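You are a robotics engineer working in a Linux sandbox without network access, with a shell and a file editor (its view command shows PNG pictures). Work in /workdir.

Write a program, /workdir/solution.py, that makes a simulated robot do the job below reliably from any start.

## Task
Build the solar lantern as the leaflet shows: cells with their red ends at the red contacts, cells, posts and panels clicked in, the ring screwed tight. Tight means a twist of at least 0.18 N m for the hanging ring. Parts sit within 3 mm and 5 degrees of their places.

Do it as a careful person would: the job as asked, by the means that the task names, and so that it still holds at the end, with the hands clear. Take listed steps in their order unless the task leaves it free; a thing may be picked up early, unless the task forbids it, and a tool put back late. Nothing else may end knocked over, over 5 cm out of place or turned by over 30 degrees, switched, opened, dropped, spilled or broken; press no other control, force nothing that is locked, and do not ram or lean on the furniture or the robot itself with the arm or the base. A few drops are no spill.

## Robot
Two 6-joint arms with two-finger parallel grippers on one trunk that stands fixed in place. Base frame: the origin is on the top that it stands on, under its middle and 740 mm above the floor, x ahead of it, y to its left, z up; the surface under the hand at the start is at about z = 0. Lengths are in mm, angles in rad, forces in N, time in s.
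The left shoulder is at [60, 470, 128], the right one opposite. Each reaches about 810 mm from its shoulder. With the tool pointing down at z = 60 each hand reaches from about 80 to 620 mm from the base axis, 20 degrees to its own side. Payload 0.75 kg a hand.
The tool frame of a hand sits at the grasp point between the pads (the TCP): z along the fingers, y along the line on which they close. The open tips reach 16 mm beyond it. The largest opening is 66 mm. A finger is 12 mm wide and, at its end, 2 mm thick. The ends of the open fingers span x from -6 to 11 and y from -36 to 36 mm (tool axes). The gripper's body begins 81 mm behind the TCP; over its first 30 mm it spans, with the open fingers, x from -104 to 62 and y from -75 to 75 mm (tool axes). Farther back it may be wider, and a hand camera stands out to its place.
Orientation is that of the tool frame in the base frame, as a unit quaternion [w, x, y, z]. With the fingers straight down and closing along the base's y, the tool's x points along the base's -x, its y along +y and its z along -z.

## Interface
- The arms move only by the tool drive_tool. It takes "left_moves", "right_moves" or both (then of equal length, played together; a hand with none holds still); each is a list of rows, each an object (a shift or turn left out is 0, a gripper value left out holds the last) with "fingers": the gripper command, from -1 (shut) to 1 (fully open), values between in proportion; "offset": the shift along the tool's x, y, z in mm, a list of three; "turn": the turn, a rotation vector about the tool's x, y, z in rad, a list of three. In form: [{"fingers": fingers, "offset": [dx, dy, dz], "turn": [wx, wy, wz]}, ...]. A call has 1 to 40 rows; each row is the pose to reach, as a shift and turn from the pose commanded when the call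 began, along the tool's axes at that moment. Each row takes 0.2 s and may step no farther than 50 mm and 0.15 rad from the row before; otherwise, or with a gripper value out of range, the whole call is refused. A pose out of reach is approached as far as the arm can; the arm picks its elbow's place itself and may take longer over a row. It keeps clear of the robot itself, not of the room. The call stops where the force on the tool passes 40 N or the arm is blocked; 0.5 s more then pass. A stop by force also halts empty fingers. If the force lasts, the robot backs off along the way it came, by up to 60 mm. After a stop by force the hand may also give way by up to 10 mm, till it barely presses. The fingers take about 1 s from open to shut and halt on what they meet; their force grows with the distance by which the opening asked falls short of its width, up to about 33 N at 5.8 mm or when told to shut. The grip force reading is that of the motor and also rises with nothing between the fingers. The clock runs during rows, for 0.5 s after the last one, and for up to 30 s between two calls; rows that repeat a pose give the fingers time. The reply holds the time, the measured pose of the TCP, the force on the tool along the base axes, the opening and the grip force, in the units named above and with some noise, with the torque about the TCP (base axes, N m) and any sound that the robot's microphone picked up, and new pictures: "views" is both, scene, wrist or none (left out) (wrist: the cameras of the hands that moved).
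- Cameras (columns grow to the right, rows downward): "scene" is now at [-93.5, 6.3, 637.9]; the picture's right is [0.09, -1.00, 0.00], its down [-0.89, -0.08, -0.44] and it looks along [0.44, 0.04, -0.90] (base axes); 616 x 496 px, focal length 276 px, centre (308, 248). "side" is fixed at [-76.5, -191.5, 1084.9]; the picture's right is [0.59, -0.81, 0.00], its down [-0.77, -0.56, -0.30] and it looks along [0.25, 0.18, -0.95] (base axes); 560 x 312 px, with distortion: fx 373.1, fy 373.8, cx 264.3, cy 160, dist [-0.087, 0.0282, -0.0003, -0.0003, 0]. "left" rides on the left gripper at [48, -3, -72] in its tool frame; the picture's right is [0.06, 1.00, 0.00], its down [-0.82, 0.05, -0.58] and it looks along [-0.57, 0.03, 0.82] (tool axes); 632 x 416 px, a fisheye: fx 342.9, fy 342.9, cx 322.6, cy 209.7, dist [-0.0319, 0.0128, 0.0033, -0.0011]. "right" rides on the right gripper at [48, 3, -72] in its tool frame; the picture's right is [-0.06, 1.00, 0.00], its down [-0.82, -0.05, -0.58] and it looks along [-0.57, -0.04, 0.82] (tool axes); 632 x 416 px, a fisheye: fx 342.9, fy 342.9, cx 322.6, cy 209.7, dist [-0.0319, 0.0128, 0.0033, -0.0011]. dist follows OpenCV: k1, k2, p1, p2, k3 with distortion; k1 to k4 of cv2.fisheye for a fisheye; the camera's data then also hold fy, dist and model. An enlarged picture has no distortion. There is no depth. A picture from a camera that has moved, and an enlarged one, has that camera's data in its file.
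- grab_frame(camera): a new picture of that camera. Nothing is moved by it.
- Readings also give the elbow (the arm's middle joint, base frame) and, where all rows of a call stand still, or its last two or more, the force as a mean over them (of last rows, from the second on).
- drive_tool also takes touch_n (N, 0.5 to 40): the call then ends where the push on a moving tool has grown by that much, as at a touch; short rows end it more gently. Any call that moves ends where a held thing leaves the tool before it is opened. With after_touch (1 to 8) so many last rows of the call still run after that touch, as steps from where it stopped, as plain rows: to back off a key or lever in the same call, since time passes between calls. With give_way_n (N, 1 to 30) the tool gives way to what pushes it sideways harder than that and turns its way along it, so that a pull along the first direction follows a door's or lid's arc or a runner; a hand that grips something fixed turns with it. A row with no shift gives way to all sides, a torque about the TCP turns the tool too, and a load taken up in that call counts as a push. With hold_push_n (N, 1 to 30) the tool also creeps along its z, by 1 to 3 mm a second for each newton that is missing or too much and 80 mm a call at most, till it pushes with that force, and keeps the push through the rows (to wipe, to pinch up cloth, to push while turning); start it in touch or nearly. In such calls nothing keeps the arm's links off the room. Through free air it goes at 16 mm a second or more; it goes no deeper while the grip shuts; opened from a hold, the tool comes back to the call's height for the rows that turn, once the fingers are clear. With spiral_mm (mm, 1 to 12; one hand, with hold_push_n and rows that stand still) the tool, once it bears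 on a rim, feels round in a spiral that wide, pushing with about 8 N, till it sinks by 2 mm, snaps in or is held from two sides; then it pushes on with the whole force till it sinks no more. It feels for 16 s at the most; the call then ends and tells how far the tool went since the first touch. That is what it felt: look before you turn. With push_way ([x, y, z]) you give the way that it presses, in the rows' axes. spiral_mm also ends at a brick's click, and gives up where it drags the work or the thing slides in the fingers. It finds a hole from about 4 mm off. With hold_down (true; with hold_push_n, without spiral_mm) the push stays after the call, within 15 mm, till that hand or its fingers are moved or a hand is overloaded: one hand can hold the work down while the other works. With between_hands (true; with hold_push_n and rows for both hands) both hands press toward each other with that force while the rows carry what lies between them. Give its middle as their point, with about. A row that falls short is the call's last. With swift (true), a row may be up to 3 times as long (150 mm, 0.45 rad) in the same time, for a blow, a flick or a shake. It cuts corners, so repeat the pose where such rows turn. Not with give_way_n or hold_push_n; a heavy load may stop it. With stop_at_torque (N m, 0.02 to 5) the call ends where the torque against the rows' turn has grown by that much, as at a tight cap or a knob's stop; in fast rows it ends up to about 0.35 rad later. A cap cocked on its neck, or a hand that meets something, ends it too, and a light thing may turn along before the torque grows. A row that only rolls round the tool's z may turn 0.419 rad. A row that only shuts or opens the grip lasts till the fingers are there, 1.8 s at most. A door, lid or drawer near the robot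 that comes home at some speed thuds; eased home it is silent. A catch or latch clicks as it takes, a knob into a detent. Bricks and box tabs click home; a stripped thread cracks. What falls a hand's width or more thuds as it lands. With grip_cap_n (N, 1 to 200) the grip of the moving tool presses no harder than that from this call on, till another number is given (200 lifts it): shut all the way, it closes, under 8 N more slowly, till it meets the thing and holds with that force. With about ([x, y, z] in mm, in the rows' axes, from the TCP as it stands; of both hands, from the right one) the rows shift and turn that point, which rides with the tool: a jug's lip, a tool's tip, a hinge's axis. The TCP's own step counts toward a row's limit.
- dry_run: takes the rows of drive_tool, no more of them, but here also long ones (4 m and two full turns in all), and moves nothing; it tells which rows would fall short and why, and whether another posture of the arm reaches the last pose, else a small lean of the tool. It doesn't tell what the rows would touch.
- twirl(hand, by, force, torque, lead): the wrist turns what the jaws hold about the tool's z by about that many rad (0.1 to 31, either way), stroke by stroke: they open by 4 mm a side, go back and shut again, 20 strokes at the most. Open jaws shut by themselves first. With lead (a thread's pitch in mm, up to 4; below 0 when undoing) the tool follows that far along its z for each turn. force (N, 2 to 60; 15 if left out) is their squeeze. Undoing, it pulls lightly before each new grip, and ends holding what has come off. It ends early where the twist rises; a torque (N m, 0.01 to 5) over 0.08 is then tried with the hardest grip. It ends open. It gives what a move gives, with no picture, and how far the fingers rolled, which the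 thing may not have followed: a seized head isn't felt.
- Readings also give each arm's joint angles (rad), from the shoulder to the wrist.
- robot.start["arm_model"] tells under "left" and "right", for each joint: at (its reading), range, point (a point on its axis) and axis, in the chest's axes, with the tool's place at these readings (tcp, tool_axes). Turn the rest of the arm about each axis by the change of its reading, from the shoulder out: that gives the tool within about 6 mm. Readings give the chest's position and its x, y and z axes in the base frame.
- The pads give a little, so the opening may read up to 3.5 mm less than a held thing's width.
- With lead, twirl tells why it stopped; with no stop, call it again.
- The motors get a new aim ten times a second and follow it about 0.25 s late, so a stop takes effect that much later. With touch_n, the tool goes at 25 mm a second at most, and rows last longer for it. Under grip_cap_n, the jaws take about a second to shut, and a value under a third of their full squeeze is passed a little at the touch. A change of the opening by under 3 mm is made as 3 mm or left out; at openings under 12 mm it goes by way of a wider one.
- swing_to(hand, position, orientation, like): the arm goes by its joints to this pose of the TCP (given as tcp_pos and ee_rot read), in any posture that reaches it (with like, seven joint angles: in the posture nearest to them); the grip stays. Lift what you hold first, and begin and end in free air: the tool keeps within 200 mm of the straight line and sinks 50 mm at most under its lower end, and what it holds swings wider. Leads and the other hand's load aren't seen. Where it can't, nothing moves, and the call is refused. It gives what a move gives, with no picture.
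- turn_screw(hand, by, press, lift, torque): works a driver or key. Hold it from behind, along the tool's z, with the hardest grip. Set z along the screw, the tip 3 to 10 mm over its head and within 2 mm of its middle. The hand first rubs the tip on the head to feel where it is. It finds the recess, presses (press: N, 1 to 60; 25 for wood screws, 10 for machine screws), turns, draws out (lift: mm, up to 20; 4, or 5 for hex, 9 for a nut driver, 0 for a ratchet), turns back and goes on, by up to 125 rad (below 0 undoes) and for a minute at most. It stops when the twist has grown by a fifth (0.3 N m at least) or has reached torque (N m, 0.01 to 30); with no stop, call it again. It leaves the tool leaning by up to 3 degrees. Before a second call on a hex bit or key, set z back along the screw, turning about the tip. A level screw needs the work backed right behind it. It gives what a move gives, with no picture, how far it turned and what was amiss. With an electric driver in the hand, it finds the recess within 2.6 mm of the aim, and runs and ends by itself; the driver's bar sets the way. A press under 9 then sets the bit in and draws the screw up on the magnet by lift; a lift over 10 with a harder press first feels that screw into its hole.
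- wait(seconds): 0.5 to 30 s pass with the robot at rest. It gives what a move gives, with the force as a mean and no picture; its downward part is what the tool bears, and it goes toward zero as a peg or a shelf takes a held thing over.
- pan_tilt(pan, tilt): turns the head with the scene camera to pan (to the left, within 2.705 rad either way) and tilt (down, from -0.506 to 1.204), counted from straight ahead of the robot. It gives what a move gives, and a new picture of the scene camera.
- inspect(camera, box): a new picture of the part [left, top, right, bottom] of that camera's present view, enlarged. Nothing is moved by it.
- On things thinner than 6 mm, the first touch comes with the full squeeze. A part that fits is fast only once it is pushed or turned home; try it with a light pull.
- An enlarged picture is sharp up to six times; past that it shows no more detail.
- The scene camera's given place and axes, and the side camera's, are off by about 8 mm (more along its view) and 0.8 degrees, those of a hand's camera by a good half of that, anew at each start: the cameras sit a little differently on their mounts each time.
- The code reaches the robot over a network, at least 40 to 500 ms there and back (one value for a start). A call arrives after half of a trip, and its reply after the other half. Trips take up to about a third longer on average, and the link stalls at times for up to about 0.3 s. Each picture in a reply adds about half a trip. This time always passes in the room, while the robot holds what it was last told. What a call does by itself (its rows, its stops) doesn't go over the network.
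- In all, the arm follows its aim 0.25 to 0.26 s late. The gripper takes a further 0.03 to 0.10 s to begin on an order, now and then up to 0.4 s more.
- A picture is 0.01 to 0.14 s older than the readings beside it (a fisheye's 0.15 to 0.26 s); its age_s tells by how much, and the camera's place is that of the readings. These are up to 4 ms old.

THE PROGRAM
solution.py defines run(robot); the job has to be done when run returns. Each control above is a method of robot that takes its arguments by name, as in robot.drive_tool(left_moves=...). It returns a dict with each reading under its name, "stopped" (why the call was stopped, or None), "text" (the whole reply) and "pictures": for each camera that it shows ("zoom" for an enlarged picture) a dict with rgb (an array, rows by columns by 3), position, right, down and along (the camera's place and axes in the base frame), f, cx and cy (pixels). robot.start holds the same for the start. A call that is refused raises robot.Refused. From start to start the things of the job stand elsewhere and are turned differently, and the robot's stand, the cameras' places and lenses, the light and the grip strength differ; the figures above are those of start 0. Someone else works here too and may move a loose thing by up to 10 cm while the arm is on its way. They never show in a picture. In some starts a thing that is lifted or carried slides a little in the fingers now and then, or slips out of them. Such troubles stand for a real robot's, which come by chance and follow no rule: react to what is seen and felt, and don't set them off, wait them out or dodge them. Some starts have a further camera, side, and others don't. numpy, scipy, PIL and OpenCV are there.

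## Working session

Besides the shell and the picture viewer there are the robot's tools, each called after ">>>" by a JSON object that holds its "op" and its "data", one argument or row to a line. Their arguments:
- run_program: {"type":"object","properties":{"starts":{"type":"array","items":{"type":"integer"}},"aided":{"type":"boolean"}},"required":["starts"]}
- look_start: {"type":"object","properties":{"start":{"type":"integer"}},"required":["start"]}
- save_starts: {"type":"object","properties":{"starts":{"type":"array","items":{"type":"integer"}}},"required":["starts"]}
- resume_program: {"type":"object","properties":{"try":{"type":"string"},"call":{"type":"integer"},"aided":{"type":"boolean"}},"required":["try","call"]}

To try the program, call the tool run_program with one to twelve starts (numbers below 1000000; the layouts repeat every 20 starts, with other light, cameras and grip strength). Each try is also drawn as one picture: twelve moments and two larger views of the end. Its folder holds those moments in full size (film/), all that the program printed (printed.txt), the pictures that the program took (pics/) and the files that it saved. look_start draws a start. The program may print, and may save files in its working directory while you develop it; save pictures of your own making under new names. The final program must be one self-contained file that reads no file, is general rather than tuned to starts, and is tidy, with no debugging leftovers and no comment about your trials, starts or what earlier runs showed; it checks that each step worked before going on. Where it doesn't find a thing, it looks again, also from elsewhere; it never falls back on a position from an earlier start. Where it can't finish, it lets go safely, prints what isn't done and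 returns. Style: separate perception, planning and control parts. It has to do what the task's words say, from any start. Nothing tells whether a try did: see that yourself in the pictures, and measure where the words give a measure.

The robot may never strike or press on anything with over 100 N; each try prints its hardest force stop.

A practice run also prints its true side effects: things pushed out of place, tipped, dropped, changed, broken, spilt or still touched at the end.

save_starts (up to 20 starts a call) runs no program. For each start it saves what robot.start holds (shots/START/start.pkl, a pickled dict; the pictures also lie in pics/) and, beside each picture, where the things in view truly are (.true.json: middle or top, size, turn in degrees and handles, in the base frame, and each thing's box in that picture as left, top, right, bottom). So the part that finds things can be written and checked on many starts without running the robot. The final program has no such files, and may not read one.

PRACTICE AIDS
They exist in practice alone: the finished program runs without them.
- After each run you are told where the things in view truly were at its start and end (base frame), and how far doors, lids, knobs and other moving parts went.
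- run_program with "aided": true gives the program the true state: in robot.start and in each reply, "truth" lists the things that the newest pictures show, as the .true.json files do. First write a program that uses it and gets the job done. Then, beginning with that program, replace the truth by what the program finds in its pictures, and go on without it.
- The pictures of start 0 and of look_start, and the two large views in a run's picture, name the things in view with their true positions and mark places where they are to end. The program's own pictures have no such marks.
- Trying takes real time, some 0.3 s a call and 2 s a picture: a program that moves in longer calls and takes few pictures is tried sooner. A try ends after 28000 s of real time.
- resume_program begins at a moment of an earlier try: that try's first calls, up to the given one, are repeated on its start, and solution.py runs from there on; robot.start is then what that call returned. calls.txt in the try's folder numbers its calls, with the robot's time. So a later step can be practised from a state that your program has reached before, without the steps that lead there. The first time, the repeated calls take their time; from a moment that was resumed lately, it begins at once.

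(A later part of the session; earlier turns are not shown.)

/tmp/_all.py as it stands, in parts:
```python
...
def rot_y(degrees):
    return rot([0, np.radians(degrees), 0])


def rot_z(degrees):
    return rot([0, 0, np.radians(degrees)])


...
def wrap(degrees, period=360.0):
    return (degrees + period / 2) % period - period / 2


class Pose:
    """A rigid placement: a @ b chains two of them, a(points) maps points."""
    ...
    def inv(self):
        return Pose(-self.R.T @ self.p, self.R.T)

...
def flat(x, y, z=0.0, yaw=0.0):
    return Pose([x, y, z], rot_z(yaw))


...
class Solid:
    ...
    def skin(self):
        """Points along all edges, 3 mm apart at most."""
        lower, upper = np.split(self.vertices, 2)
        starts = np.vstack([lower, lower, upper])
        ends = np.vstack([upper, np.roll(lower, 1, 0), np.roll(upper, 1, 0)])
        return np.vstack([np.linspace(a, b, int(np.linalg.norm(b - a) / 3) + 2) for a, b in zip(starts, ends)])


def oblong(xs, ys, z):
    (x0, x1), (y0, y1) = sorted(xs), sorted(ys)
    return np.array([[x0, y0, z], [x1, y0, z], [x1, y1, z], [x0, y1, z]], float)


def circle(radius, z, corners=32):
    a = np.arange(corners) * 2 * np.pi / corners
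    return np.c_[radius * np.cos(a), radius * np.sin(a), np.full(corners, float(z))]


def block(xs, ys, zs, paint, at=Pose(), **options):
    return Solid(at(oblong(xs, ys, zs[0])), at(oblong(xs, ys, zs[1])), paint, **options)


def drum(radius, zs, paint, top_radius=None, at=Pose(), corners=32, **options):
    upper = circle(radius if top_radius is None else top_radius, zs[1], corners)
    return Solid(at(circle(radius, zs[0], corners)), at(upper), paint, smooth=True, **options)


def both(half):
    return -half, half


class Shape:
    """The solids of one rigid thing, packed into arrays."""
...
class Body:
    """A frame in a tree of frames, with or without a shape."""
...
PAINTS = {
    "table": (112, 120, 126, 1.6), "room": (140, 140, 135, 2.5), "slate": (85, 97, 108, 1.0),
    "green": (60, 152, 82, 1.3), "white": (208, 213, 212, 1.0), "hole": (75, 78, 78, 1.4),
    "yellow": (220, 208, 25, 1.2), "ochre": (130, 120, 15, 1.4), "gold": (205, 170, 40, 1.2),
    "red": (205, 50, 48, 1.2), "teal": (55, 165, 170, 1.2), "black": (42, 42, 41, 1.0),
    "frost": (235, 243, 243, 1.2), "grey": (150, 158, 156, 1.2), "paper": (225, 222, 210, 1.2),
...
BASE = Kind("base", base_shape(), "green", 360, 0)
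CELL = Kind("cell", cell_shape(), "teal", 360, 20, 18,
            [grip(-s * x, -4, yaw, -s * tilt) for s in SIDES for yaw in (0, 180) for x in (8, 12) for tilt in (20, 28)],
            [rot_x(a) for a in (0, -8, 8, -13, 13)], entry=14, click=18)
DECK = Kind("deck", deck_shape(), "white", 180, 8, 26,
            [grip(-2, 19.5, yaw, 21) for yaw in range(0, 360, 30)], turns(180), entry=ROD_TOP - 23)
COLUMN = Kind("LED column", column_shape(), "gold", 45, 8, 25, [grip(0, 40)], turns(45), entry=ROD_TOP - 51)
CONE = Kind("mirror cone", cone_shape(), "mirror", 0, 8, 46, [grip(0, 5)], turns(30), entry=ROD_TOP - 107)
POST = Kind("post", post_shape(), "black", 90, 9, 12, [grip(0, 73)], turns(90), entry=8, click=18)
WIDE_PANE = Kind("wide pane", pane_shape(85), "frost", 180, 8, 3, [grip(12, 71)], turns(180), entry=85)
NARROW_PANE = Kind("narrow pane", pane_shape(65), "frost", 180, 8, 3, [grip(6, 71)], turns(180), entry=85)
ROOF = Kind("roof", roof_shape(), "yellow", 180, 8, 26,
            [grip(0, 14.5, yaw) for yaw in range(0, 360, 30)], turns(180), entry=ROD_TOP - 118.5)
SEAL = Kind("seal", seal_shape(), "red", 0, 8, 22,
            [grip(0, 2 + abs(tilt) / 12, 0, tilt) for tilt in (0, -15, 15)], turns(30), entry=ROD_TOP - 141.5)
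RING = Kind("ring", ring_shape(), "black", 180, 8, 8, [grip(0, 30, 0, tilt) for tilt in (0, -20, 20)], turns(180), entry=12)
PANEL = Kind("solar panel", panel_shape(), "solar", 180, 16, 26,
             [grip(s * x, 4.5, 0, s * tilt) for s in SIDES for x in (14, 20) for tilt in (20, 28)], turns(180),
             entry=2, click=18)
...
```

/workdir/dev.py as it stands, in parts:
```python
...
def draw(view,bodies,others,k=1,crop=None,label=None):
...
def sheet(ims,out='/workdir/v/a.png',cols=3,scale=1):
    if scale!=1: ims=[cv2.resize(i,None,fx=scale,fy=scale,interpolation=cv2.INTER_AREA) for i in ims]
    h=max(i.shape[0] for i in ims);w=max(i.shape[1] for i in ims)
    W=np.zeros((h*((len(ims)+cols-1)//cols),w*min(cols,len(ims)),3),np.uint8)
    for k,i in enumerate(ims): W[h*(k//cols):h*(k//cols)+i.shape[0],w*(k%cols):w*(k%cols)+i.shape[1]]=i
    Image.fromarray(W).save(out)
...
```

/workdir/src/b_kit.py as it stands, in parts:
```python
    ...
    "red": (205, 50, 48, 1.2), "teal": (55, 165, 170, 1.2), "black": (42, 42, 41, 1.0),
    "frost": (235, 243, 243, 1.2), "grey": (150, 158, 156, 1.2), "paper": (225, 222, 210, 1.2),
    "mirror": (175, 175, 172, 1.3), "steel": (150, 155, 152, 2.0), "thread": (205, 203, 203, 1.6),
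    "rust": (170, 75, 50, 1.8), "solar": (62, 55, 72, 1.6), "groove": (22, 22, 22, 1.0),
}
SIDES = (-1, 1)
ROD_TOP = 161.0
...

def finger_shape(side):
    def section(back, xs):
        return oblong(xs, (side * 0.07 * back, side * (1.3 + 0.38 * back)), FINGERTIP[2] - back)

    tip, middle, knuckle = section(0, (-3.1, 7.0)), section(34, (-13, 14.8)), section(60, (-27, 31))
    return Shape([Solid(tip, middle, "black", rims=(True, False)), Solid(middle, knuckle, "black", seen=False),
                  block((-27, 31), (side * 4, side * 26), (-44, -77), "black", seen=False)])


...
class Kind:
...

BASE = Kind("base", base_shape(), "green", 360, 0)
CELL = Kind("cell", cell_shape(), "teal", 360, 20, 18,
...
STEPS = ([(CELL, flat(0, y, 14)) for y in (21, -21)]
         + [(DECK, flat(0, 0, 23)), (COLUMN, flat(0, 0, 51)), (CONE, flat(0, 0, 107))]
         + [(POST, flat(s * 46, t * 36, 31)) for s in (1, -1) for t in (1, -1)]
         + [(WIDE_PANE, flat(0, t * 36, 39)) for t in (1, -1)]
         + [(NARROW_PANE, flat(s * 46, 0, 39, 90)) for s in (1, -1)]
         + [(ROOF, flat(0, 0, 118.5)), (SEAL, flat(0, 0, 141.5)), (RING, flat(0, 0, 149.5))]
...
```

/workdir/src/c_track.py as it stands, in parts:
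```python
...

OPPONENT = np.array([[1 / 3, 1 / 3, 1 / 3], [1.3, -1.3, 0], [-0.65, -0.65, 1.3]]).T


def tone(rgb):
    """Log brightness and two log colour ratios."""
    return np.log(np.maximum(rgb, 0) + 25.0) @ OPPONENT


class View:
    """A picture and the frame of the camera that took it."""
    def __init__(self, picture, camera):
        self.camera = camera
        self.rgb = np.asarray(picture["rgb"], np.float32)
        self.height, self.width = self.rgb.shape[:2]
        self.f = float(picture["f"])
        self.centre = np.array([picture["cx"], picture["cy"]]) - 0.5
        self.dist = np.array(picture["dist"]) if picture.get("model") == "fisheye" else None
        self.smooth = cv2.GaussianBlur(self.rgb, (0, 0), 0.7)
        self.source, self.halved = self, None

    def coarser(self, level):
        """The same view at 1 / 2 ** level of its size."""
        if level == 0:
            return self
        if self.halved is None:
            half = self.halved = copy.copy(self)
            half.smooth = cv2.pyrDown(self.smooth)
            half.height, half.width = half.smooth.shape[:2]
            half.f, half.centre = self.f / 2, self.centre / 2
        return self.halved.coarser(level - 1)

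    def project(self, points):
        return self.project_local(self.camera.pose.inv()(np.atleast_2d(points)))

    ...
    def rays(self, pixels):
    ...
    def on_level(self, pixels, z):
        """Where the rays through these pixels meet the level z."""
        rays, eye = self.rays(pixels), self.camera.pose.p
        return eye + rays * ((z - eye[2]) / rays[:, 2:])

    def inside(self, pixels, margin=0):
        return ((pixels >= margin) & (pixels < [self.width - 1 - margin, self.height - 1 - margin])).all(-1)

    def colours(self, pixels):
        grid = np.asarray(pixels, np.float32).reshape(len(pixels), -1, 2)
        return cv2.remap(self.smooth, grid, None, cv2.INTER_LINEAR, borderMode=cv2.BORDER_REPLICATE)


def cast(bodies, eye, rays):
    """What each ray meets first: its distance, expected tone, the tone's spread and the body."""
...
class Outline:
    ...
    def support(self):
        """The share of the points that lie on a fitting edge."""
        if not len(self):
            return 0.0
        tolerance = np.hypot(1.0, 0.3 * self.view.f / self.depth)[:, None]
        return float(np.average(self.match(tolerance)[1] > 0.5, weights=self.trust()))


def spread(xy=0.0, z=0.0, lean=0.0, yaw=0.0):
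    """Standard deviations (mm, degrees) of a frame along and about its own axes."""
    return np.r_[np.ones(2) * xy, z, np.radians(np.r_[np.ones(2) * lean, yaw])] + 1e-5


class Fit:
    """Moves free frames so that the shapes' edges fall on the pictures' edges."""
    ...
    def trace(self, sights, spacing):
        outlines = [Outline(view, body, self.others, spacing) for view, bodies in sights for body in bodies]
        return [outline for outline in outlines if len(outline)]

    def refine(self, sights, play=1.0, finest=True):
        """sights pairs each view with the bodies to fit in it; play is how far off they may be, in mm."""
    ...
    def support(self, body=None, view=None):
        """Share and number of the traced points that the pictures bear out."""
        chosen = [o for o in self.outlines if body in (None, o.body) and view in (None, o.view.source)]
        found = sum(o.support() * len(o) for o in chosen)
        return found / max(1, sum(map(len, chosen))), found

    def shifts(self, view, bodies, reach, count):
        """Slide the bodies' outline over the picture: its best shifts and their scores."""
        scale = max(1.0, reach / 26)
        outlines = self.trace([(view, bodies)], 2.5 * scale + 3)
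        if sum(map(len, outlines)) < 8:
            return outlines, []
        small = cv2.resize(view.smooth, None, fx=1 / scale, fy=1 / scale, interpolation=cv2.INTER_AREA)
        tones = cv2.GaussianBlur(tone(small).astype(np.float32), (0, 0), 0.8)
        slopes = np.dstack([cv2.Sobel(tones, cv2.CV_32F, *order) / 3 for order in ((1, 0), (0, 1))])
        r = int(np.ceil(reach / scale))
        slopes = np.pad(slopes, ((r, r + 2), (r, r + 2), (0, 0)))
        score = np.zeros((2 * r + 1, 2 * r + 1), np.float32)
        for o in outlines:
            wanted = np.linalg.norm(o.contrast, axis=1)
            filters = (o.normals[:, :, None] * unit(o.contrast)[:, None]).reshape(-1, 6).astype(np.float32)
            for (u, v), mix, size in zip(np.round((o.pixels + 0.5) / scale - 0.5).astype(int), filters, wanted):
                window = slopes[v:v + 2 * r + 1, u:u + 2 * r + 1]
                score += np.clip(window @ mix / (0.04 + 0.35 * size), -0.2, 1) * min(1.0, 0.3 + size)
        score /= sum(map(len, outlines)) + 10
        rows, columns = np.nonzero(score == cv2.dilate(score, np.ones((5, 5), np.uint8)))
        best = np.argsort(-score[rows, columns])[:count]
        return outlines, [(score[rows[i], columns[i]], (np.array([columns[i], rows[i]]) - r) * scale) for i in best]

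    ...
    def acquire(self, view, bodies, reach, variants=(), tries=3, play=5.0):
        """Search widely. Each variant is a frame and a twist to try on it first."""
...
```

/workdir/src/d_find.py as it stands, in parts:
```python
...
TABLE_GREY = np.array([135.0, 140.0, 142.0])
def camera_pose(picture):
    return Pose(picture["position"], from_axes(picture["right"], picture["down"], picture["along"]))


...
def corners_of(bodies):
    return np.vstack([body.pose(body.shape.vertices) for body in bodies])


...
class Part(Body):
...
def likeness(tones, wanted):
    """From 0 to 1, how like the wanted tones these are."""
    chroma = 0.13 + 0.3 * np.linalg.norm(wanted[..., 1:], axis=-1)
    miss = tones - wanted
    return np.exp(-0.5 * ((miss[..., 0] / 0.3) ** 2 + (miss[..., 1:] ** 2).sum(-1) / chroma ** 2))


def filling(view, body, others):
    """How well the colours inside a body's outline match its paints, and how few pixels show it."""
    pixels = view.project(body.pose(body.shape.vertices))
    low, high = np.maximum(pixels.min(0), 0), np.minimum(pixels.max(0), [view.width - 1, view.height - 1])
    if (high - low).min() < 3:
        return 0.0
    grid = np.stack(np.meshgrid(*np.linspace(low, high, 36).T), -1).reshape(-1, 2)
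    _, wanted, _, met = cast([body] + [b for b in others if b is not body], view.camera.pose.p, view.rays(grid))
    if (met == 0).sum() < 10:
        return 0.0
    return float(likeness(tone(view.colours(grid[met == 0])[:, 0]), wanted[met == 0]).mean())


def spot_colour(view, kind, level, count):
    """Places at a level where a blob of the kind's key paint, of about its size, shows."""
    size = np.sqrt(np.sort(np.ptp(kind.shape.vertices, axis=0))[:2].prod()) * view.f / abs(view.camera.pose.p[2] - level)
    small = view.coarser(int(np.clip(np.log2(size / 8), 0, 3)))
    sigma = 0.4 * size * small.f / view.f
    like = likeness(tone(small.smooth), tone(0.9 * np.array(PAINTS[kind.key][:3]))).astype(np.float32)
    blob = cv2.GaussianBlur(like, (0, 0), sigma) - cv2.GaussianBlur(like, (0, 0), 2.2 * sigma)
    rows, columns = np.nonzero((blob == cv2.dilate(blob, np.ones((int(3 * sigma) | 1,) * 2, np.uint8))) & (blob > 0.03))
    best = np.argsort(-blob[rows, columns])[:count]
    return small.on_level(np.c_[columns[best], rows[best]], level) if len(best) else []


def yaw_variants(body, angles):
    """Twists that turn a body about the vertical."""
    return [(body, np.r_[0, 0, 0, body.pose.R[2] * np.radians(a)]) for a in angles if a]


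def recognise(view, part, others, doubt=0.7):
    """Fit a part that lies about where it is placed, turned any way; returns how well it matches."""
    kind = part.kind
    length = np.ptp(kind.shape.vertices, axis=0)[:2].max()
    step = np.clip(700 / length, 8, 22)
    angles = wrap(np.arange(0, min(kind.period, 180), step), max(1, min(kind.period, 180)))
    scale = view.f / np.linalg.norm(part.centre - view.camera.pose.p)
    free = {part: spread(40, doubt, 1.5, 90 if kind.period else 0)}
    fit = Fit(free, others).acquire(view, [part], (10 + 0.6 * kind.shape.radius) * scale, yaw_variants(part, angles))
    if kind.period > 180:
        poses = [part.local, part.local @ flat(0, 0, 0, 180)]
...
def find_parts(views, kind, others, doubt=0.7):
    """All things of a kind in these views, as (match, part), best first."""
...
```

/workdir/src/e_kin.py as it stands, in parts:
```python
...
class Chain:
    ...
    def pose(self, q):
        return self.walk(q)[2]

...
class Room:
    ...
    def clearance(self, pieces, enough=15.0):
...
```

```bash
cd /workdir; wc -l src/*; cat > t_find.py <<'E'
exec(open('/workdir/dev.py').read())
NAMES={BASE:'lantern base',DECK:'lantern deck',ROOF:'lantern roof',COLUMN:'led column',CONE:'mirror cone',SEAL:'red seal',CELL:'lantern cell',POST:'corner post',WIDE_PANE:'wide frosted pane',NARROW_PANE:'narrow frosted pane',RING:'ring',PANEL:'panel'}
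ims=[]
for st in map(int,sys.argv[1:]):
    d=pickle.load(open(f'runs/008_start{st}/tiles.pkl','rb')); T=d['truth']; T=T['things'] if isinstance(T,dict) else T
    T=T+[dict(name='ring',centre=[75,-330,0],yaw=-90),dict(name='panel',centre=[22,-192,0],yaw=-90),dict(name='panel',centre=[22,-308,0],yaw=-90)]
    cam=Body(local=camera_pose(d['whole'])); v=View(d['whole'],cam)
    g=TABLE_GREY/np.median(v.colours(v.project(np.vstack([circle(r,0) for r in(80,95,110)])+[200,0,0]))[:,0],axis=0)
    views=[View(dict(p,rgb=p['rgb']*g),cam) for p in d['tiles']]
    print('start',st,g,[round(v.f) for v in views]); parts=[]
    for k in (BASE,DECK,ROOF,CELL,COLUMN,CONE,SEAL,POST,WIDE_PANE,NARROW_PANE,PANEL,RING):
        t=time.time(); F=find_parts(views,k,parts,12 if k in(BASE,DECK,ROOF) else .7); tr=[x for x in T if x['name']==NAMES[k]]
        out=[]
        for m,p in F[:len(tr)+2]:
            x=min(tr,key=lambda x:np.hypot(*(p.pose.p[:2]-x['centre'][:2])))
            out.append(f"{m:.2f}:{np.hypot(*(p.pose.p[:2]-x['centre'][:2])):.0f}mm/{wrap(p.pose.yaw-x['yaw'],k.period or 1):.0f}")
        print(f'  {k.name:12s} {time.time()-t:.1f}s',*out[:len(tr)],'|',*out[len(tr):])
        parts+=[p for m,p in F[:len(tr)]]
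        if k is ROOF:
            P=np.array([[*x['centre'][:2],kk.rest] for kk in (BASE,DECK,ROOF) for x in T if x['name']==NAMES[kk]])
            before=cam.local; A=np.vstack([p.pose(oblong(both(50),both(40),0)) for p in parts]); B=np.vstack([flat(*P[i],[x for x in T if x['name']==NAMES[p.kind]][0]['yaw']+(180 if p.kind is not BASE and abs(wrap(p.pose.yaw+90))>90 else 0))(oblong(both(50),both(40),0)) for i,p in enumerate(parts)])
            R=Rotation.align_vectors(B-B.mean(0),A-A.mean(0))[0].as_matrix(); E=Pose(B.mean(0)-R@A.mean(0),R)
            cam.local=E@cam.local
            for i,p in enumerate(parts): p.local=E@p.local; p.local=flat(*P[i],p.pose.yaw)
            Fit({cam:spread(5,5,1,1),**{p:spread(.4,.01,.01,.5) for p in parts}},parts).refine([(v,parts) for v in views],4)
    ims+=[draw(v,parts,parts) for v in views[::-2]]
sheet(ims[:4],cols=2)
E
python3 t_find.py 3 2
```

```text
  218 src/a_geom.py
  182 src/b_kit.py
  322 src/c_track.py
  199 src/d_find.py
  253 src/e_kin.py
  163 src/f_arm.py
 1337 total
start 3 [1.14 1.08 1.06] [828, 828, 828]
  base         0.6s 0.64:12mm/0 |
  deck         3.5s 0.95:12mm/0 | 0.28:463mm/88 0.21:669mm/-1
  roof         1.4s 0.64:11mm/0 |
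  cell         3.3s 0.75:3mm/1 0.74:5mm/0 |
  LED column   1.3s 0.70:0mm/-2 |
  mirror cone  0.9s 0.80:0mm/0 | 0.37:555mm/-0 0.36:666mm/-0
  seal         0.2s 0.83:1mm/-0 |
  post         1.9s 0.76:3mm/3 0.76:2mm/1 0.74:3mm/1 0.73:2mm/0 | 0.35:275mm/-2 0.24:640mm/20
  wide pane    4.2s 0.91:3mm/1 0.71:220mm/1 | 0.67:96mm/2 0.65:97mm/2
  narrow pane  3.4s 0.95:102mm/1 0.93:2mm/1 | 0.93:3mm/1 0.67:450mm/1
  solar panel  4.3s 0.94:1mm/0 0.25:356mm/89 |
  ring         4.1s 0.83:1mm/-0 | 0.29:788mm/78 0.26:179mm/-24
start 2 [1.   1.05 1.1 ] [830, 825, 830]
  base         0.4s 0.61:5mm/1 |
  deck         3.4s 0.96:7mm/0 | 0.28:456mm/-90 0.26:549mm/-88
  roof         0.7s 0.58:6mm/0 |
  cell         2.4s 0.77:4mm/0 0.75:4mm/1 |
  LED column   1.0s 0.72:0mm/0 |
  mirror cone  0.9s 0.76:1mm/-0 | 0.37:560mm/0 0.31:670mm/-0
  seal         0.2s 0.80:1mm/0 |
  post         1.9s 0.78:2mm/1 0.78:3mm/2 0.77:3mm/1 0.39:263mm/-13 | 0.30:536mm/26 0.25:518mm/27
  wide pane    4.1s 0.93:4mm/2 0.65:96mm/2 | 0.51:210mm/1 0.46:535mm/0
  narrow pane  3.6s 0.97:105mm/1 0.95:4mm/2 | 0.70:223mm/1 0.66:441mm/1
  solar panel  5.1s 0.93:1mm/0 0.86:1mm/1 | 0.34:515mm/-56 0.28:528mm/1
  ring         4.1s 0.87:1mm/-0 | 0.44:305mm/72 0.32:702mm/-12
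```

View /workdir/v/a.png

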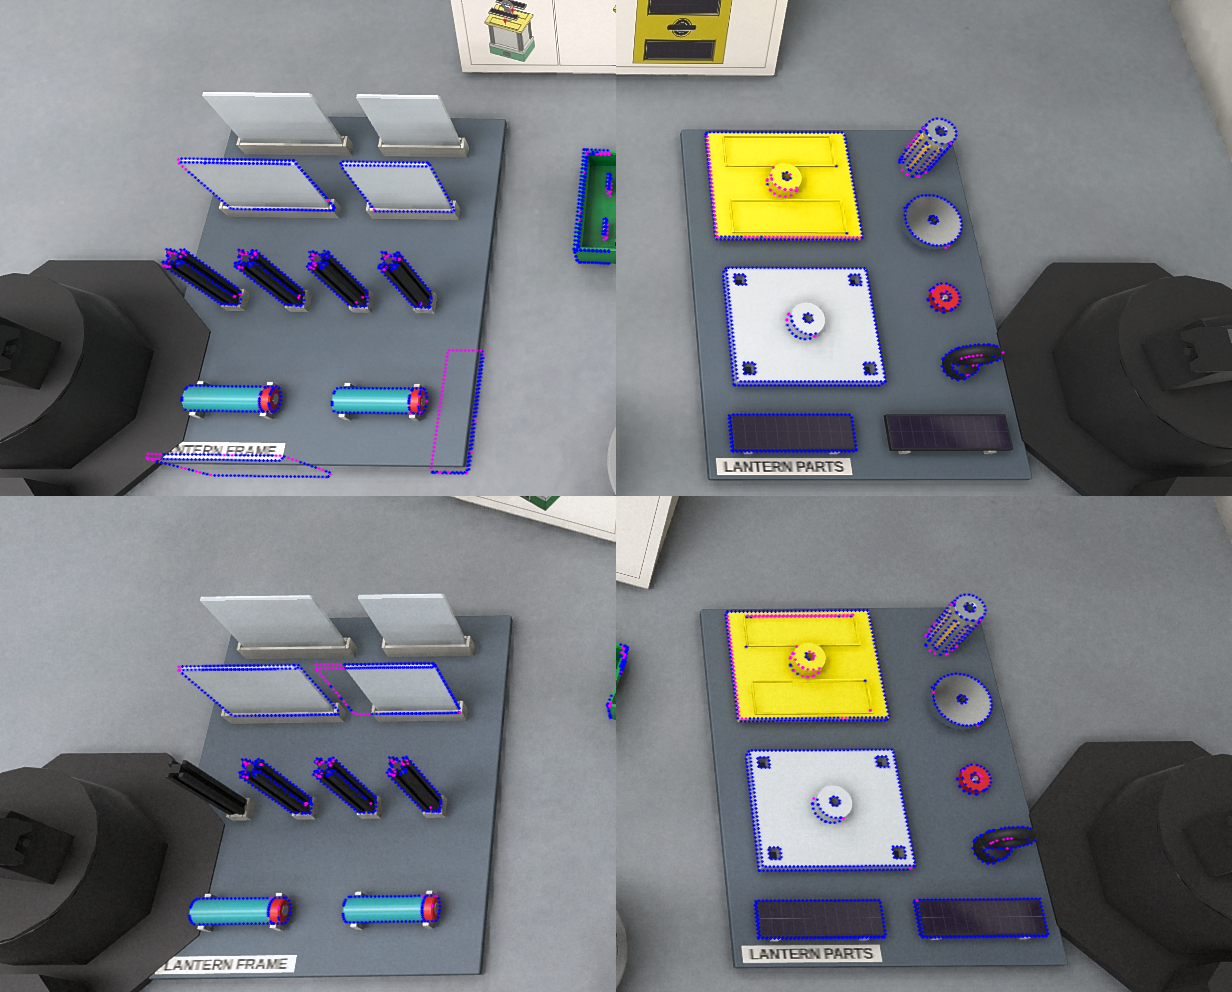

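```bash
cd /workdir; cat > t_leaf.py <<'E'
exec(open('/workdir/dev.py').read())
D=dict(W=200,H=290,fr=110,fh=20,tr=68,th=80)
def lshape(): return Shape([block((0,3),both(D['W']),(0,D['H']),'paper')])
def fshape(): return Shape([drum(D['fr'],(0,D['fh']),'casing',corners=8,at=flat(0,0,0,22.5)),drum(D['tr'],(D['fh'],D['th']),'casing')])
PAINTS['casing']=(62,60,58,1.)
ims=[]
for st in (3,2,13,5):
    d=pickle.load(open(f'runs/008_start{st}/tiles.pkl','rb')); T=d['truth']; T=T['things'] if isinstance(T,dict) else T
    cam=Body(local=camera_pose(d['whole'])); w=View(d['whole'],cam); views=[View(p,cam) for p in d['tiles']]
    parts=[Part(k,flat(*x['centre'][:2],k.rest,x['yaw'])) for k,n in((BASE,'lantern base'),(DECK,'lantern deck'),(ROOF,'lantern roof'),(CELL,'lantern cell'),(POST,'corner post')) for x in T if x['name']==n]
    f=Fit({cam:spread(8,14,1,1)},parts).acquire(views[0],parts[1:3],40); f.refine([(v,parts) for v in views],12)
    g=cv2.cvtColor(d['whole']['rgb'],cv2.COLOR_RGB2GRAY)
    feet=[Body(fshape(),flat(60,y)) for y in(470,-470)]
    ims.append(draw(w,feet+parts,feet+parts,1.1))
    if st in(3,2): ims.append(draw(views[2 if st==3 else 0],feet,feet))
    print(st,f.support(),cam.local.p-d['whole']['position'])
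sheet(ims[:4],cols=2)
E
python3 t_leaf.py
```

```text
3 (0.8692548530488763, 1920.1839703849678) [10.68  2.67  5.85]
2 (0.8013095690884832, 1832.594984505361) [12.96  7.82 -7.35]
13 (0.8995139060079531, 2000.5189269616876) [21.86  7.84 -3.89]
5 (0.8561405269695027, 1921.179342519564) [14.02  8.   -3.87]
```

View /workdir/v/a.png

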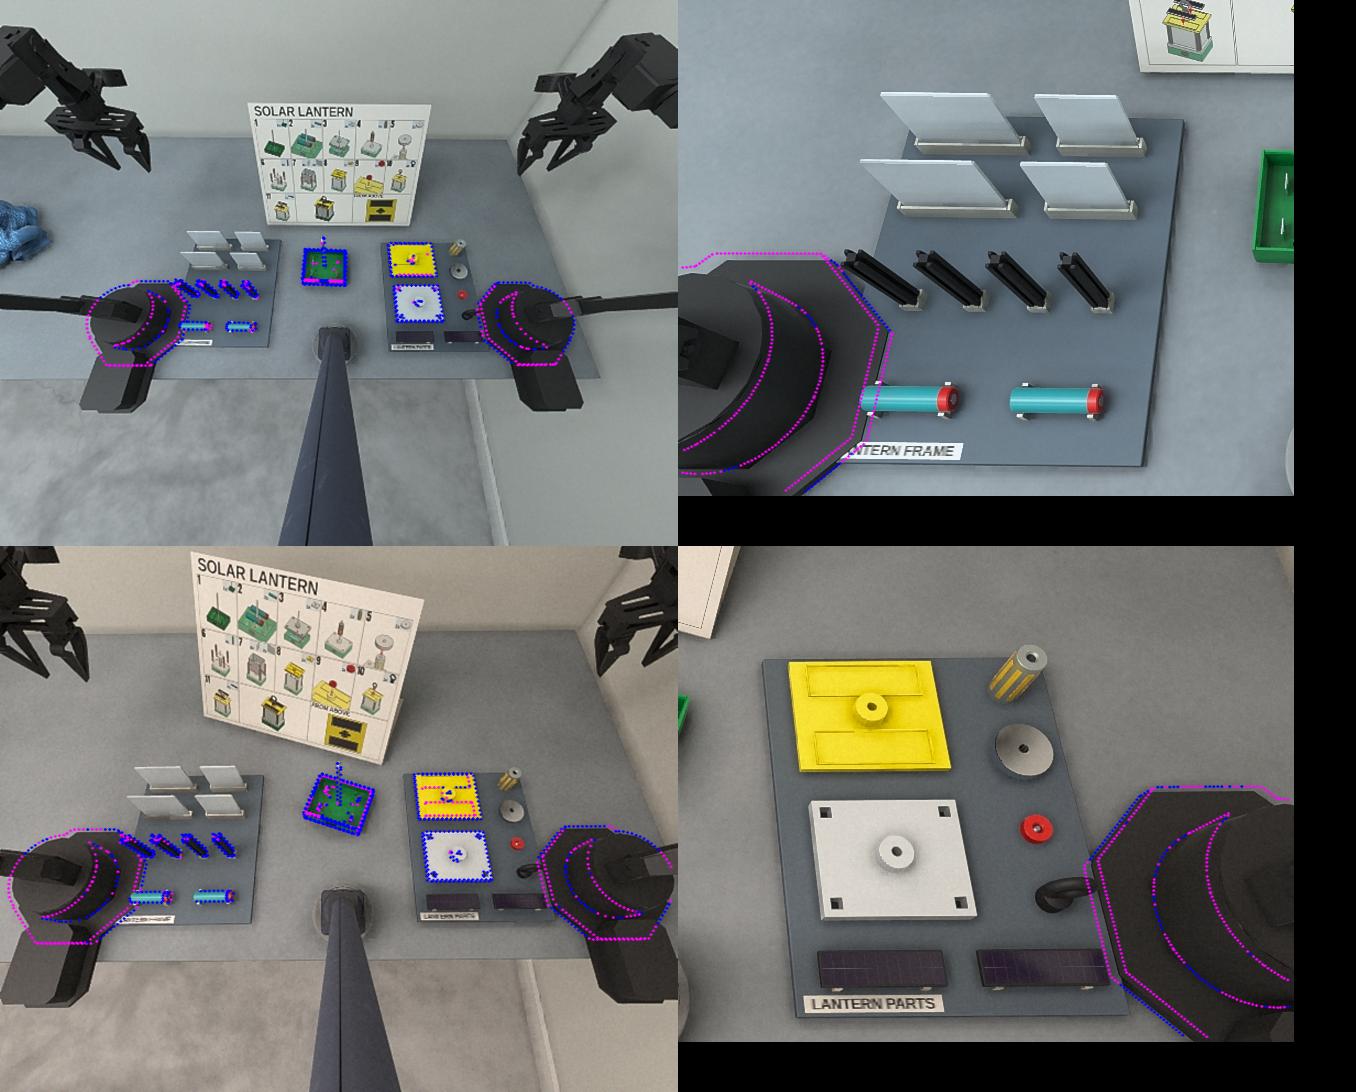

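```bash
cd /workdir; cat >> t_leaf.py <<'E'
    if st in (3,2):
        px={3:[(268,225),(419,226),(249,103),(431,105)],2:[(204,170),(388,217),(191,6),(424,54)]}[st]; px=np.array(px)/1.1
        B=w.on_level(px[:2],0); print(B,np.linalg.norm(B[0]-B[1]))
        for z in (220,240,260,280): P=w.on_level(px[2:],z); print(z,np.linalg.norm(P[0]-P[1]),P.mean(0)-B.mean(0))
E
python3 - <<'E'
s=open('/workdir/t_leaf.py').read().replace("sheet(ims[:4],cols=2)\n","").replace("(3,2,13,5)","(3,2)"); open('/workdir/t_leaf.py','w').write(s)
E
python3 t_leaf.py
```

```text
3 (0.8692548530488763, 1920.1839703849678) [10.68  2.67  5.85]
[[ 347.37  195.97    0.  ]
 [ 348.22 -251.82    0.  ]] 447.7890846329681
220 457.747049236542 [213.94  14.16 220.  ]
240 436.0191874457295 [183.22  14.94 240.  ]
260 414.291325654917 [152.5   15.72 260.  ]
280 392.5634638641044 [121.78  16.5  280.  ]
2 (0.8013095690884832, 1832.594984505361) [12.96  7.82 -7.35]
[[ 445.81  310.32    0.  ]
 [ 317.2  -101.71    0.  ]] 431.6418872781386
220 461.0556136693142 [207.06 -34.78 220.  ]
240 438.46844384172175 [174.16 -37.79 240.  ]
260 415.8812740141293 [141.25 -40.81 260.  ]
280 393.29410418653686 [108.35 -43.83 280.  ]
```

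```bash
cd /workdir; python3 - <<'E'
p='/workdir/src/b_kit.py'; s=open(p).read()
s=s.replace('''"frost": (235, 243, 243, 1.2)''','''"frost": (250, 255, 255, 1.2)''').replace('''"groove": (22, 22, 22, 1.0),
''','''"groove": (22, 22, 22, 1.0),
    "casing": (62, 60, 58, 1.0),
''')
s=s.replace('''def finger_shape(side):''','''def leaflet_shape():
    return Shape([block((0, 3), both(218), (0, 298), "paper", at=Pose(R=rot_y(37)))])


def foot_shape():
    return Shape([drum(110, (0, 11), "casing", corners=8, at=flat(0, 0, 0, 22.5)),
                  drum(68, (11, 80), "casing", corners=16), drum(58, (80, 160), "casing", corners=12),
                  block((-190, -70), both(55), (0, 70), "casing")])


def mast_shape():
    return Shape([drum(48, (0, 12), "grey", corners=12), block(both(20), both(20), (0, 640), "casing", at=Pose(R=rot_y(-13)))])


def finger_shape(side):''')
s=s.replace('''BASE = Kind(''','''LEAFLET = Kind("leaflet", leaflet_shape(), "paper", 180, 0)
BASE = Kind(''')
open(p,'w').write(s)
p='/workdir/src/d_find.py'; s=open(p).read()
a=s.index("def filling("); 
s=s[:a]+'''def filling(view, body, others):
    """How well the colours inside a body's outline match its paints."""
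    pixels = view.project(body.pose(body.shape.vertices))
    low, high = np.maximum(pixels.min(0), 0), np.minimum(pixels.max(0), [view.width - 1, view.height - 1])
    if (high - low).min() < 3:
        return 0.0
    grid = np.stack(np.meshgrid(*np.linspace(low, high, 36).T), -1).reshape(-1, 2)
    _, wanted, _, met = cast([body] + [b for b in others if b is not body], view.camera.pose.p, view.rays(grid))
    if (met == 0).sum() < 10:
        return 0.0
    seen, wanted = tone(view.colours(grid[met == 0])[:, 0]), wanted[met == 0]
    even = np.abs(seen[:, 0] - wanted[:, 0] - np.median(seen[:, 0] - wanted[:, 0])) < 0.15
    return float(likeness(seen, wanted).mean() * (0.4 + 0.6 * even.mean()))


def in_workspace(points):
    return (points[..., 0] > -60) & (points[..., 0] < 620) & (np.abs(points[..., 1]) < 480)


def spot_colour(view, kind, level, others, count):
    """Places at a level where a blob of the kind's key paint shows that no known body explains."""
    extent = np.sort(np.ptp(kind.shape.vertices, axis=0))
    size = np.sqrt(extent[1] * min(extent[2], 2 * extent[1])) * view.f / abs(view.camera.pose.p[2] - level)
    small = view.coarser(int(np.clip(np.log2(size / 6), 0, 3)))
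    sigma = 0.3 * size * small.f / view.f
    like = likeness(tone(small.smooth), tone(0.85 * np.array(PAINTS[kind.key][:3]))).astype(np.float32)
    grid = np.stack(np.meshgrid(np.linspace(0, small.width - 1, 80), np.linspace(0, small.height - 1, 64)), -1)
    known = cast(others, view.camera.pose.p, small.rays(grid.reshape(-1, 2)))[3].reshape(64, 80) >= 0
    like *= 1 - cv2.resize(known.astype(np.float32), like.shape[::-1])
    blob = cv2.GaussianBlur(like, (0, 0), sigma) - cv2.GaussianBlur(like, (0, 0), 2.2 * sigma)
    rows, columns = np.nonzero((blob == cv2.dilate(blob, np.ones((int(3 * sigma) | 1,) * 2, np.uint8))) & (blob > 0.02))
    best = np.argsort(-blob[rows, columns])
    places = small.on_level(np.c_[columns[best], rows[best]], level)
    return places[in_workspace(places)][:count]


def yaw_variants(body, angles):
    """Twists that turn a body about the vertical."""
    return [(body, np.r_[0, 0, 0, body.pose.R[2] * np.radians(a)]) for a in angles if a]


def redness(view, part, pose):
    """How red the picture is where the part's red pieces would be."""
    pieces = [solid.vertices.mean(0) for solid in part.shape.solids if solid.paint in ("red", "rust")]
    return tone(view.colours(view.project(pose(pieces)))[:, 0])[:, 1].mean()


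def recognise(view, part, others, doubt=0.7):
    """Fit a part that lies about where it is placed, turned any way; returns how well it matches."""
    kind = part.kind
    step = np.clip(700 / np.ptp(kind.shape.vertices, axis=0)[:2].max(), 6, 22)
    period = np.clip(kind.period, 1, 180)
    scale = view.f / np.linalg.norm(part.centre - view.camera.pose.p)
    free = {part: spread(40, doubt, 1.5, 90 if kind.period else 0)}
    variants = yaw_variants(part, wrap(np.arange(0, period, step), period))
    fit = Fit(free, others).acquire(view, [part], (10 + 0.6 * kind.shape.radius) * scale, variants, tries=2)
    if kind.period > 180:
        part.local = max([part.local, part.local @ flat(0, 0, 0, 180)], key=lambda pose: redness(view, part, pose))
        fit = Fit(free, others).refine([(view, [part])], 2.0)
    return fit.support()[0] * np.sqrt(filling(view, part, others))


def overlap(a, b):
    return min(one.shape.clearance(one.pose.inv()(two.pose(two.shape.skin))).min() for one, two in ((a, b), (b, a))) < 2


def find_parts(views, kinds, others, doubt=0.7):
    """Look for one part for each entry of kinds; returns those that were found."""
    candidates = []
    for kind in dict.fromkeys(kinds):
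        middle = kind.shape.centre * [1, 1, 0] + [0, 0, np.median(kind.shape.skin[:, 2])]
        for view in views:
            for place in spot_colour(view, kind, kind.rest + middle[2], others, 2 + 2 * kinds.count(kind)):
                part = Part(kind, Pose(place - middle))
                match = recognise(view, part, others, doubt)
                if view.inside(view.project(corners_of([part]))).mean() > 0.7:
                    candidates.append((match, part))
    found, missing = [], list(kinds)
    for match, part in sorted(candidates, key=lambda entry: -entry[0]):
        part.match = match
        if match > 0.42 and part.kind in missing and not any(overlap(part, other) for other in found):
            missing.remove(part.kind)
            found.append(part)
    return found
'''
open(p,'w').write(s)
s=open('/workdir/t_find.py').read()
a=s.index("    print('start'")
s=s[:a]+'''    print('start',st,g); fixed=[Body(foot_shape(),flat(60,y)) for y in(470,-470)]+[Body(mast_shape(),flat(22,0))]
    t=time.time(); parts=find_parts(views,[BASE,DECK,ROOF],fixed,12); print([round(p.match,2) for p in parts],time.time()-t)
    tp=[Part(k,flat(*x['centre'][:2],k.rest,x['yaw'])) for k in (BASE,DECK,ROOF,CELL) for x in T if x['name']==NAMES[k]]
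    f=Fit({cam:spread(8,14,1,1)},tp).acquire(views[0],tp[1:3],40); f.refine([(v,tp) for v in views],12); parts=tp[:3]
    w=View(dict(d['whole'],rgb=d['whole']['rgb']*g),cam)
    t=time.time(); L=find_parts([w],[LEAFLET],fixed+parts,4); print('leaflet',[(round(p.match,2),p.pose.p,p.pose.yaw) for p in L],time.time()-t)
    kinds=[k for k,_ in STEPS if k not in (DECK,ROOF)]
    t=time.time(); F=find_parts(views,kinds,fixed+parts+L); out=[]
    for p in F:
        x=min([x for x in T if x['name']==NAMES[p.kind]],key=lambda x:np.hypot(*(p.pose.p[:2]-x['centre'][:2])))
        out.append(f"{p.kind.name[:6]} {p.match:.2f}:{np.hypot(*(p.pose.p[:2]-x['centre'][:2])):.0f}/{wrap(p.pose.yaw-x['yaw'],p.kind.period or 1):.0f}")
    print(len(F),'of',len(kinds),f'{time.time()-t:.0f}s',', '.join(out))
    ims+=[draw(w,F+L+fixed,F+L+fixed+parts)]
sheet(ims[:4],cols=2)
'''
open('/workdir/t_find.py','w').write(s)
E
python3 t_find.py 3 2 5 > /tmp/o1 & python3 t_find.py 11 13 16 2; wait; cat /tmp/o1
```

```text
start 11 [1.03 1.04 1.07]
[np.float64(0.95), np.float64(0.57), np.float64(0.57)] 5.839073657989502
leaflet [] 0.006232738494873047
16 of 16 20s solar  0.93:1/-0, narrow 0.91:2/0, wide p 0.85:3/0, narrow 0.82:103/1, solar  0.82:1/-0, seal 0.79:1/0, ring 0.79:2/-1, cell 0.75:0/-1, cell 0.69:1/-1, post 0.68:0/-2, post 0.67:1/0, post 0.66:2/-0, post 0.65:1/1, mirror 0.63:1/0, wide p 0.61:97/1, LED co 0.61:1/-2
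start 13 [1.1  1.03 1.  ]
[np.float64(0.94), np.float64(0.6), np.float64(0.59)] 5.911205530166626
leaflet [] 0.014251232147216797
14 of 16 20s narrow 0.92:2/0, narrow 0.91:3/1, solar  0.81:1/0, ring 0.76:1/-1, seal 0.75:1/0, cell 0.73:0/-0, cell 0.72:1/-0, post 0.65:1/1, mirror 0.65:1/0, post 0.63:1/-1, LED co 0.62:0/1, solar  0.61:5/-0, post 0.61:1/-2, post 0.61:1/-1
start 16 [0.92 0.93 0.96]
[np.float64(0.96), np.float64(0.6), np.float64(0.56)] 5.818727254867554
leaflet [] 0.006051778793334961
15 of 16 20s solar  0.92:1/-0, narrow 0.88:1/-0, solar  0.83:2/-0, seal 0.79:1/0, ring 0.79:2/-1, cell 0.76:0/-1, cell 0.74:1/-1, wide p 0.71:216/-0, post 0.69:0/-1, post 0.69:0/0, post 0.68:0/1, post 0.68:0/0, LED co 0.63:1/-0, wide p 0.62:99/1, narrow 0.53:441/-1
start 2 [1.   1.05 1.1 ]
[np.float64(0.95), np.float64(0.57), np.float64(0.53)] 4.223068714141846
leaflet [] 0.007582426071166992
16 of 16 19s narrow 0.92:2/1, solar  0.91:1/-0, narrow 0.90:2/1, wide p 0.87:2/1, solar  0.81:1/0, ring 0.80:2/-1, seal 0.75:1/0, cell 0.75:0/-0, cell 0.72:0/0, post 0.68:0/1, post 0.67:1/-1, wide p 0.67:213/0, post 0.65:1/2, post 0.64:1/1, LED co 0.63:1/-0, mirror 0.62:1/-0
start 3 [1.14 1.08 1.06]
[np.float64(0.94), np.float64(0.58), np.float64(0.55)] 5.075787782669067
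leaflet [] 0.01215362548828125
15 of 16 21s wide p 0.88:1/1, narrow 0.88:1/1, narrow 0.86:1/1, solar  0.82:1/0, seal 0.80:1/-0, solar  0.77:1/-1, ring 0.77:2/-0, cell 0.70:0/0, cell 0.67:1/0, post 0.65:1/-0, post 0.65:1/-1, post 0.63:1/1, post 0.63:1/2, wide p 0.62:217/0, LED co 0.61:1/-2
start 2 [1.   1.05 1.1 ]
[np.float64(0.95), np.float64(0.57), np.float64(0.53)] 4.515760898590088
leaflet [] 0.006382465362548828
16 of 16 21s narrow 0.92:2/1, solar  0.91:1/-0, narrow 0.90:2/1, wide p 0.87:2/1, solar  0.81:1/0, ring 0.80:2/-1, seal 0.75:1/0, cell 0.75:0/-0, cell 0.72:0/0, post 0.68:0/1, post 0.67:1/-1, wide p 0.67:213/0, post 0.65:1/2, post 0.64:1/1, LED co 0.63:1/-0, mirror 0.62:1/-0
start 5 [1.05 1.03 1.06]
[np.float64(0.95), np.float64(0.61), np.float64(0.6)] 6.023266792297363
leaflet [] 0.006022930145263672
14 of 16 21s narrow 0.91:2/-0, narrow 0.91:2/0, wide p 0.86:2/0, solar  0.81:1/0, ring 0.79:2/-1, seal 0.76:1/0, cell 0.70:0/-1, post 0.66:3/-0, post 0.66:2/0, post 0.65:2/0, post 0.65:1/-1, solar  0.60:3/4, LED co 0.60:0/0, wide p 0.53:231/-0
```

```bash
cd /workdir; python3 - <<'E'
p='/workdir/src/c_track.py'; s=open(p).read()
s=s.replace('''        self.source, self.halved = self, None
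''','''        self.source, self.halved, self.gradients = self, None, {}
''')
s=s.replace('''    def project(self, points):''','''    def slopes(self, scale):
        """The gradients of the three tones in the picture shrunk by scale, with a blank border."""
        if scale not in self.gradients:
            small = cv2.resize(self.smooth, None, fx=1 / scale, fy=1 / scale, interpolation=cv2.INTER_AREA)
            tones = cv2.GaussianBlur(tone(small).astype(np.float32), (0, 0), 0.8)
            slopes = np.dstack([cv2.Sobel(tones, cv2.CV_32F, *order) / 3 for order in ((1, 0), (0, 1))])
            self.gradients[scale] = np.pad(slopes, ((SLIDE, SLIDE + 2), (SLIDE, SLIDE + 2), (0, 0)))
        return self.gradients[scale]

    def project(self, points):''')
s=s.replace('''[-0.65, -0.65, 1.3]]).T
''','''[-0.65, -0.65, 1.3]]).T
SLIDE = 26
''')
a=s.index("        scale = max(1.0, reach / 26)"); b=s.index("        for o in outlines:\n            wanted")
s=s[:a]+'''        scale = max(1.0, reach / SLIDE)
        outlines = self.trace([(view, bodies)], 2.5 * scale + 2)
        if sum(map(len, outlines)) < 8:
            return outlines, []
        r = int(reach / scale + 1e-6)
        slopes = view.slopes(scale)[SLIDE - r:, SLIDE - r:]
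        score = np.zeros((2 * r + 1, 2 * r + 1), np.float32)
'''+s[b:]
s=s.replace("            half.f, half.centre = self.f / 2, self.centre / 2","            half.f, half.centre, half.gradients = self.f / 2, self.centre / 2, {}")
open(p,'w').write(s)
p='/workdir/src/d_find.py'; s=open(p).read()
a=s.index("def spot_colour("); b=s.index("def yaw_variants")
s=s[:a]+s[b:]
a=s.index("def recognise("); b=s.index("def overlap")
s=s[:a]+'''def sweep(view, kind, rest, others):
    """Slide a kind's outline, turned every way, over each patch of a view that has its colour and no known body.

    Returns (score, pose) of the likeliest places."""
    middle = rest(kind.shape.centre * [1, 1, 0] + [0, 0, np.median(kind.shape.skin[:, 2])])
    grid = np.stack(np.meshgrid(np.arange(0, view.width, 4), np.arange(0, view.height, 4)), -1).reshape(-1, 2)
    colour = likeness(tone(view.colours(grid)[:, 0]), tone(0.85 * np.array(PAINTS[kind.key][:3])))
    grid = grid[(colour > 0.3) & in_workspace(view.on_level(grid, middle[2]))]
    grid = grid[cast(others, view.camera.pose.p, view.rays(grid))[3] < 0]
    patches, counts = np.unique(grid // (4 * SLIDE), axis=0, return_counts=True)
    period = np.clip(kind.period if rest.lean < 1 else 180, 1, 180)
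    step = np.clip(900 / np.ptp(rest(kind.shape.vertices), axis=0)[:2].max(), 6, 23)
    found = []
    for anchor in (patches[counts > 3] + 0.5) * 4 * SLIDE:
        for yaw in np.linspace(-period / 2, period / 2, int(period / step) + 1, endpoint=False):
            def lying_at(pixel):
                return Pose(view.on_level(pixel, middle[2])[0] - rot_z(yaw) @ middle, rot_z(yaw)) @ rest

            trial = Body(kind.shape, lying_at(anchor))
            for score, shift in Fit({trial: spread()}, []).shifts(view, [trial], 2 * SLIDE, 3)[1]:
                if np.abs(grid - (anchor + shift)).max(1).min() < 14:
                    found.append((score, lying_at(anchor + shift)))
    return found


def confirm(view, part, others, doubt=0.7):
    """Fit a part that lies within some millimetres of where it is placed; returns how well it matches."""
    def refined(play):
        free = {part: upright(part.pose, spread(10, doubt, 1.5, 15 if part.kind.period else 0))}
        return Fit(free, others).refine([(view, [part])], play)

    fit = refined(6.0)
    if part.kind.period > 180:
        part.local = max([part.local, part.local @ flat(0, 0, 0, 180)], key=lambda pose: redness(view, part, pose))
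    fit = refined(2.0)
    return fit.support()[0] * np.sqrt(filling(view, part, others))


def upright(pose, deviations):
    """Deviations along and about the room's axes, as they apply in a frame that lies at this pose."""
    return np.sqrt(deviations.reshape(2, 3) ** 2 @ pose.R ** 2).ravel()


'''+s[b:]
a=s.index("        middle = kind.shape.centre * [1, 1, 0] + [0, 0, np.median(kind.shape.skin[:, 2])]\n        for view in views"); b=s.index("    found, missing = [], list(kinds)")
s=s[:a]+'''        places = [(score, pose, view) for view in views for score, pose in sweep(view, kind, flat(0, 0, kind.rest), others)]
        tried = []
        for _, pose, view in sorted(places, key=lambda entry: -entry[0]):
            part = Part(kind, pose)
            if (len(tried) < 3 + 2 * kinds.count(kind) and view.inside(view.project(corners_of([part]))).mean() > 0.7
                    and all(np.linalg.norm(part.centre - other.centre) > 20 for other in tried)):
                tried.append(part)
                candidates.append((confirm(view, part, others, doubt), part))
'''+s[b:]
s=s.replace("    fit = refined(6.0)\n","    refined(6.0)\n").replace("    fit = refined(2.0)\n    return fit.support()[0] *","    return refined(2.0).support()[0] *")
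open(p,'w').write(s)
E
python3 t_find.py 3 5 2 > /tmp/o1 & python3 t_find.py 11 13 16; wait; cat /tmp/o1
```

```text
start 11 [1.03 1.04 1.07]
[np.float64(0.95), np.float64(0.58), np.float64(0.57)] 14.041930437088013
leaflet [(np.float64(0.79), array([371.58, 106.3 ,  -0.96]), np.float64(0.048722889208699424))] 1.318427324295044
16 of 16 11s solar  0.93:1/-0, narrow 0.92:2/0, narrow 0.88:3/0, wide p 0.85:2/0, wide p 0.84:3/0, solar  0.81:1/-0, seal 0.79:1/-0, ring 0.79:2/-1, cell 0.74:0/-1, cell 0.71:1/-1, post 0.68:2/-0, post 0.67:2/1, post 0.67:0/-1, post 0.65:1/-1, mirror 0.63:1/0, LED co 0.62:1/-2
start 13 [1.1  1.03 1.  ]
[np.float64(0.95), np.float64(0.6), np.float64(0.59)] 13.882543802261353
leaflet [(np.float64(0.8), array([409.34,  54.21,   0.04]), np.float64(-6.842278635109707))] 1.7977423667907715
16 of 16 12s solar  0.92:1/-0, narrow 0.91:2/0, narrow 0.90:3/0, wide p 0.86:2/0, wide p 0.82:2/0, solar  0.81:1/0, seal 0.75:1/-0, ring 0.74:1/-1, cell 0.72:1/-0, cell 0.70:0/-1, mirror 0.65:1/-0, post 0.64:1/1, post 0.63:1/-1, LED co 0.63:0/1, post 0.61:1/-0, post 0.60:1/-1
start 16 [0.92 0.93 0.96]
[np.float64(0.95), np.float64(0.56), np.float64(0.56)] 13.616144180297852
leaflet [(np.float64(0.57), array([384.34,  80.76,   4.54]), np.float64(14.766917854138747))] 2.07574200630188
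16 of 16 12s solar  0.92:0/-0, narrow 0.88:2/-0, narrow 0.88:1/-0, wide p 0.85:1/-0, solar  0.83:2/-0, wide p 0.81:2/-1, ring 0.80:2/-1, seal 0.79:1/-0, cell 0.76:0/-1, cell 0.74:1/-1, post 0.68:0/-0, post 0.68:0/1, post 0.67:0/-1, post 0.66:0/-1, LED co 0.63:1/-0, mirror 0.62:1/-0
start 3 [1.14 1.08 1.06]
[np.float64(0.94), np.float64(0.58), np.float64(0.56)] 14.738552331924438
leaflet [(np.float64(0.8), array([361.06, -17.72,  -3.32]), np.float64(4.51524634788214))] 1.3793408870697021
16 of 16 11s solar  0.94:1/-0, narrow 0.89:1/1, wide p 0.88:1/1, narrow 0.87:1/1, wide p 0.83:1/0, solar  0.82:1/0, seal 0.78:1/0, ring 0.76:2/-0, cell 0.70:1/0, cell 0.67:1/0, post 0.64:1/1, mirror 0.64:1/-0, post 0.62:1/0, LED co 0.62:1/-3, post 0.61:1/-0, post 0.61:1/-0
start 5 [1.05 1.03 1.06]
[np.float64(0.95), np.float64(0.6), np.float64(0.59)] 13.67771601676941
leaflet [(np.float64(0.79), array([348.25, 120.68,   1.83]), np.float64(-5.772342547603985))] 2.2940797805786133
16 of 16 12s solar  0.92:1/-0, narrow 0.91:3/0, narrow 0.90:2/0, wide p 0.84:3/0, wide p 0.83:2/-0, solar  0.82:1/0, ring 0.77:2/-1, seal 0.74:1/-0, cell 0.73:1/-0, cell 0.70:0/-1, post 0.67:2/0, post 0.66:3/-0, post 0.66:2/-0, post 0.65:1/-1, LED co 0.62:0/-0, mirror 0.62:1/-0
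start 2 [1.   1.05 1.1 ]
[np.float64(0.93), np.float64(0.54), np.float64(0.52)] 13.811264991760254
leaflet [] 2.599835157394409
16 of 16 12s solar  0.92:1/-0, narrow 0.90:2/1, narrow 0.89:3/1, wide p 0.86:2/1, wide p 0.85:2/1, solar  0.81:1/0, ring 0.80:2/-1, seal 0.75:1/-0, cell 0.72:1/0, cell 0.70:0/0, post 0.67:1/-1, post 0.66:1/1, post 0.65:0/0, mirror 0.64:1/0, LED co 0.63:1/-1, post 0.63:1/1
```

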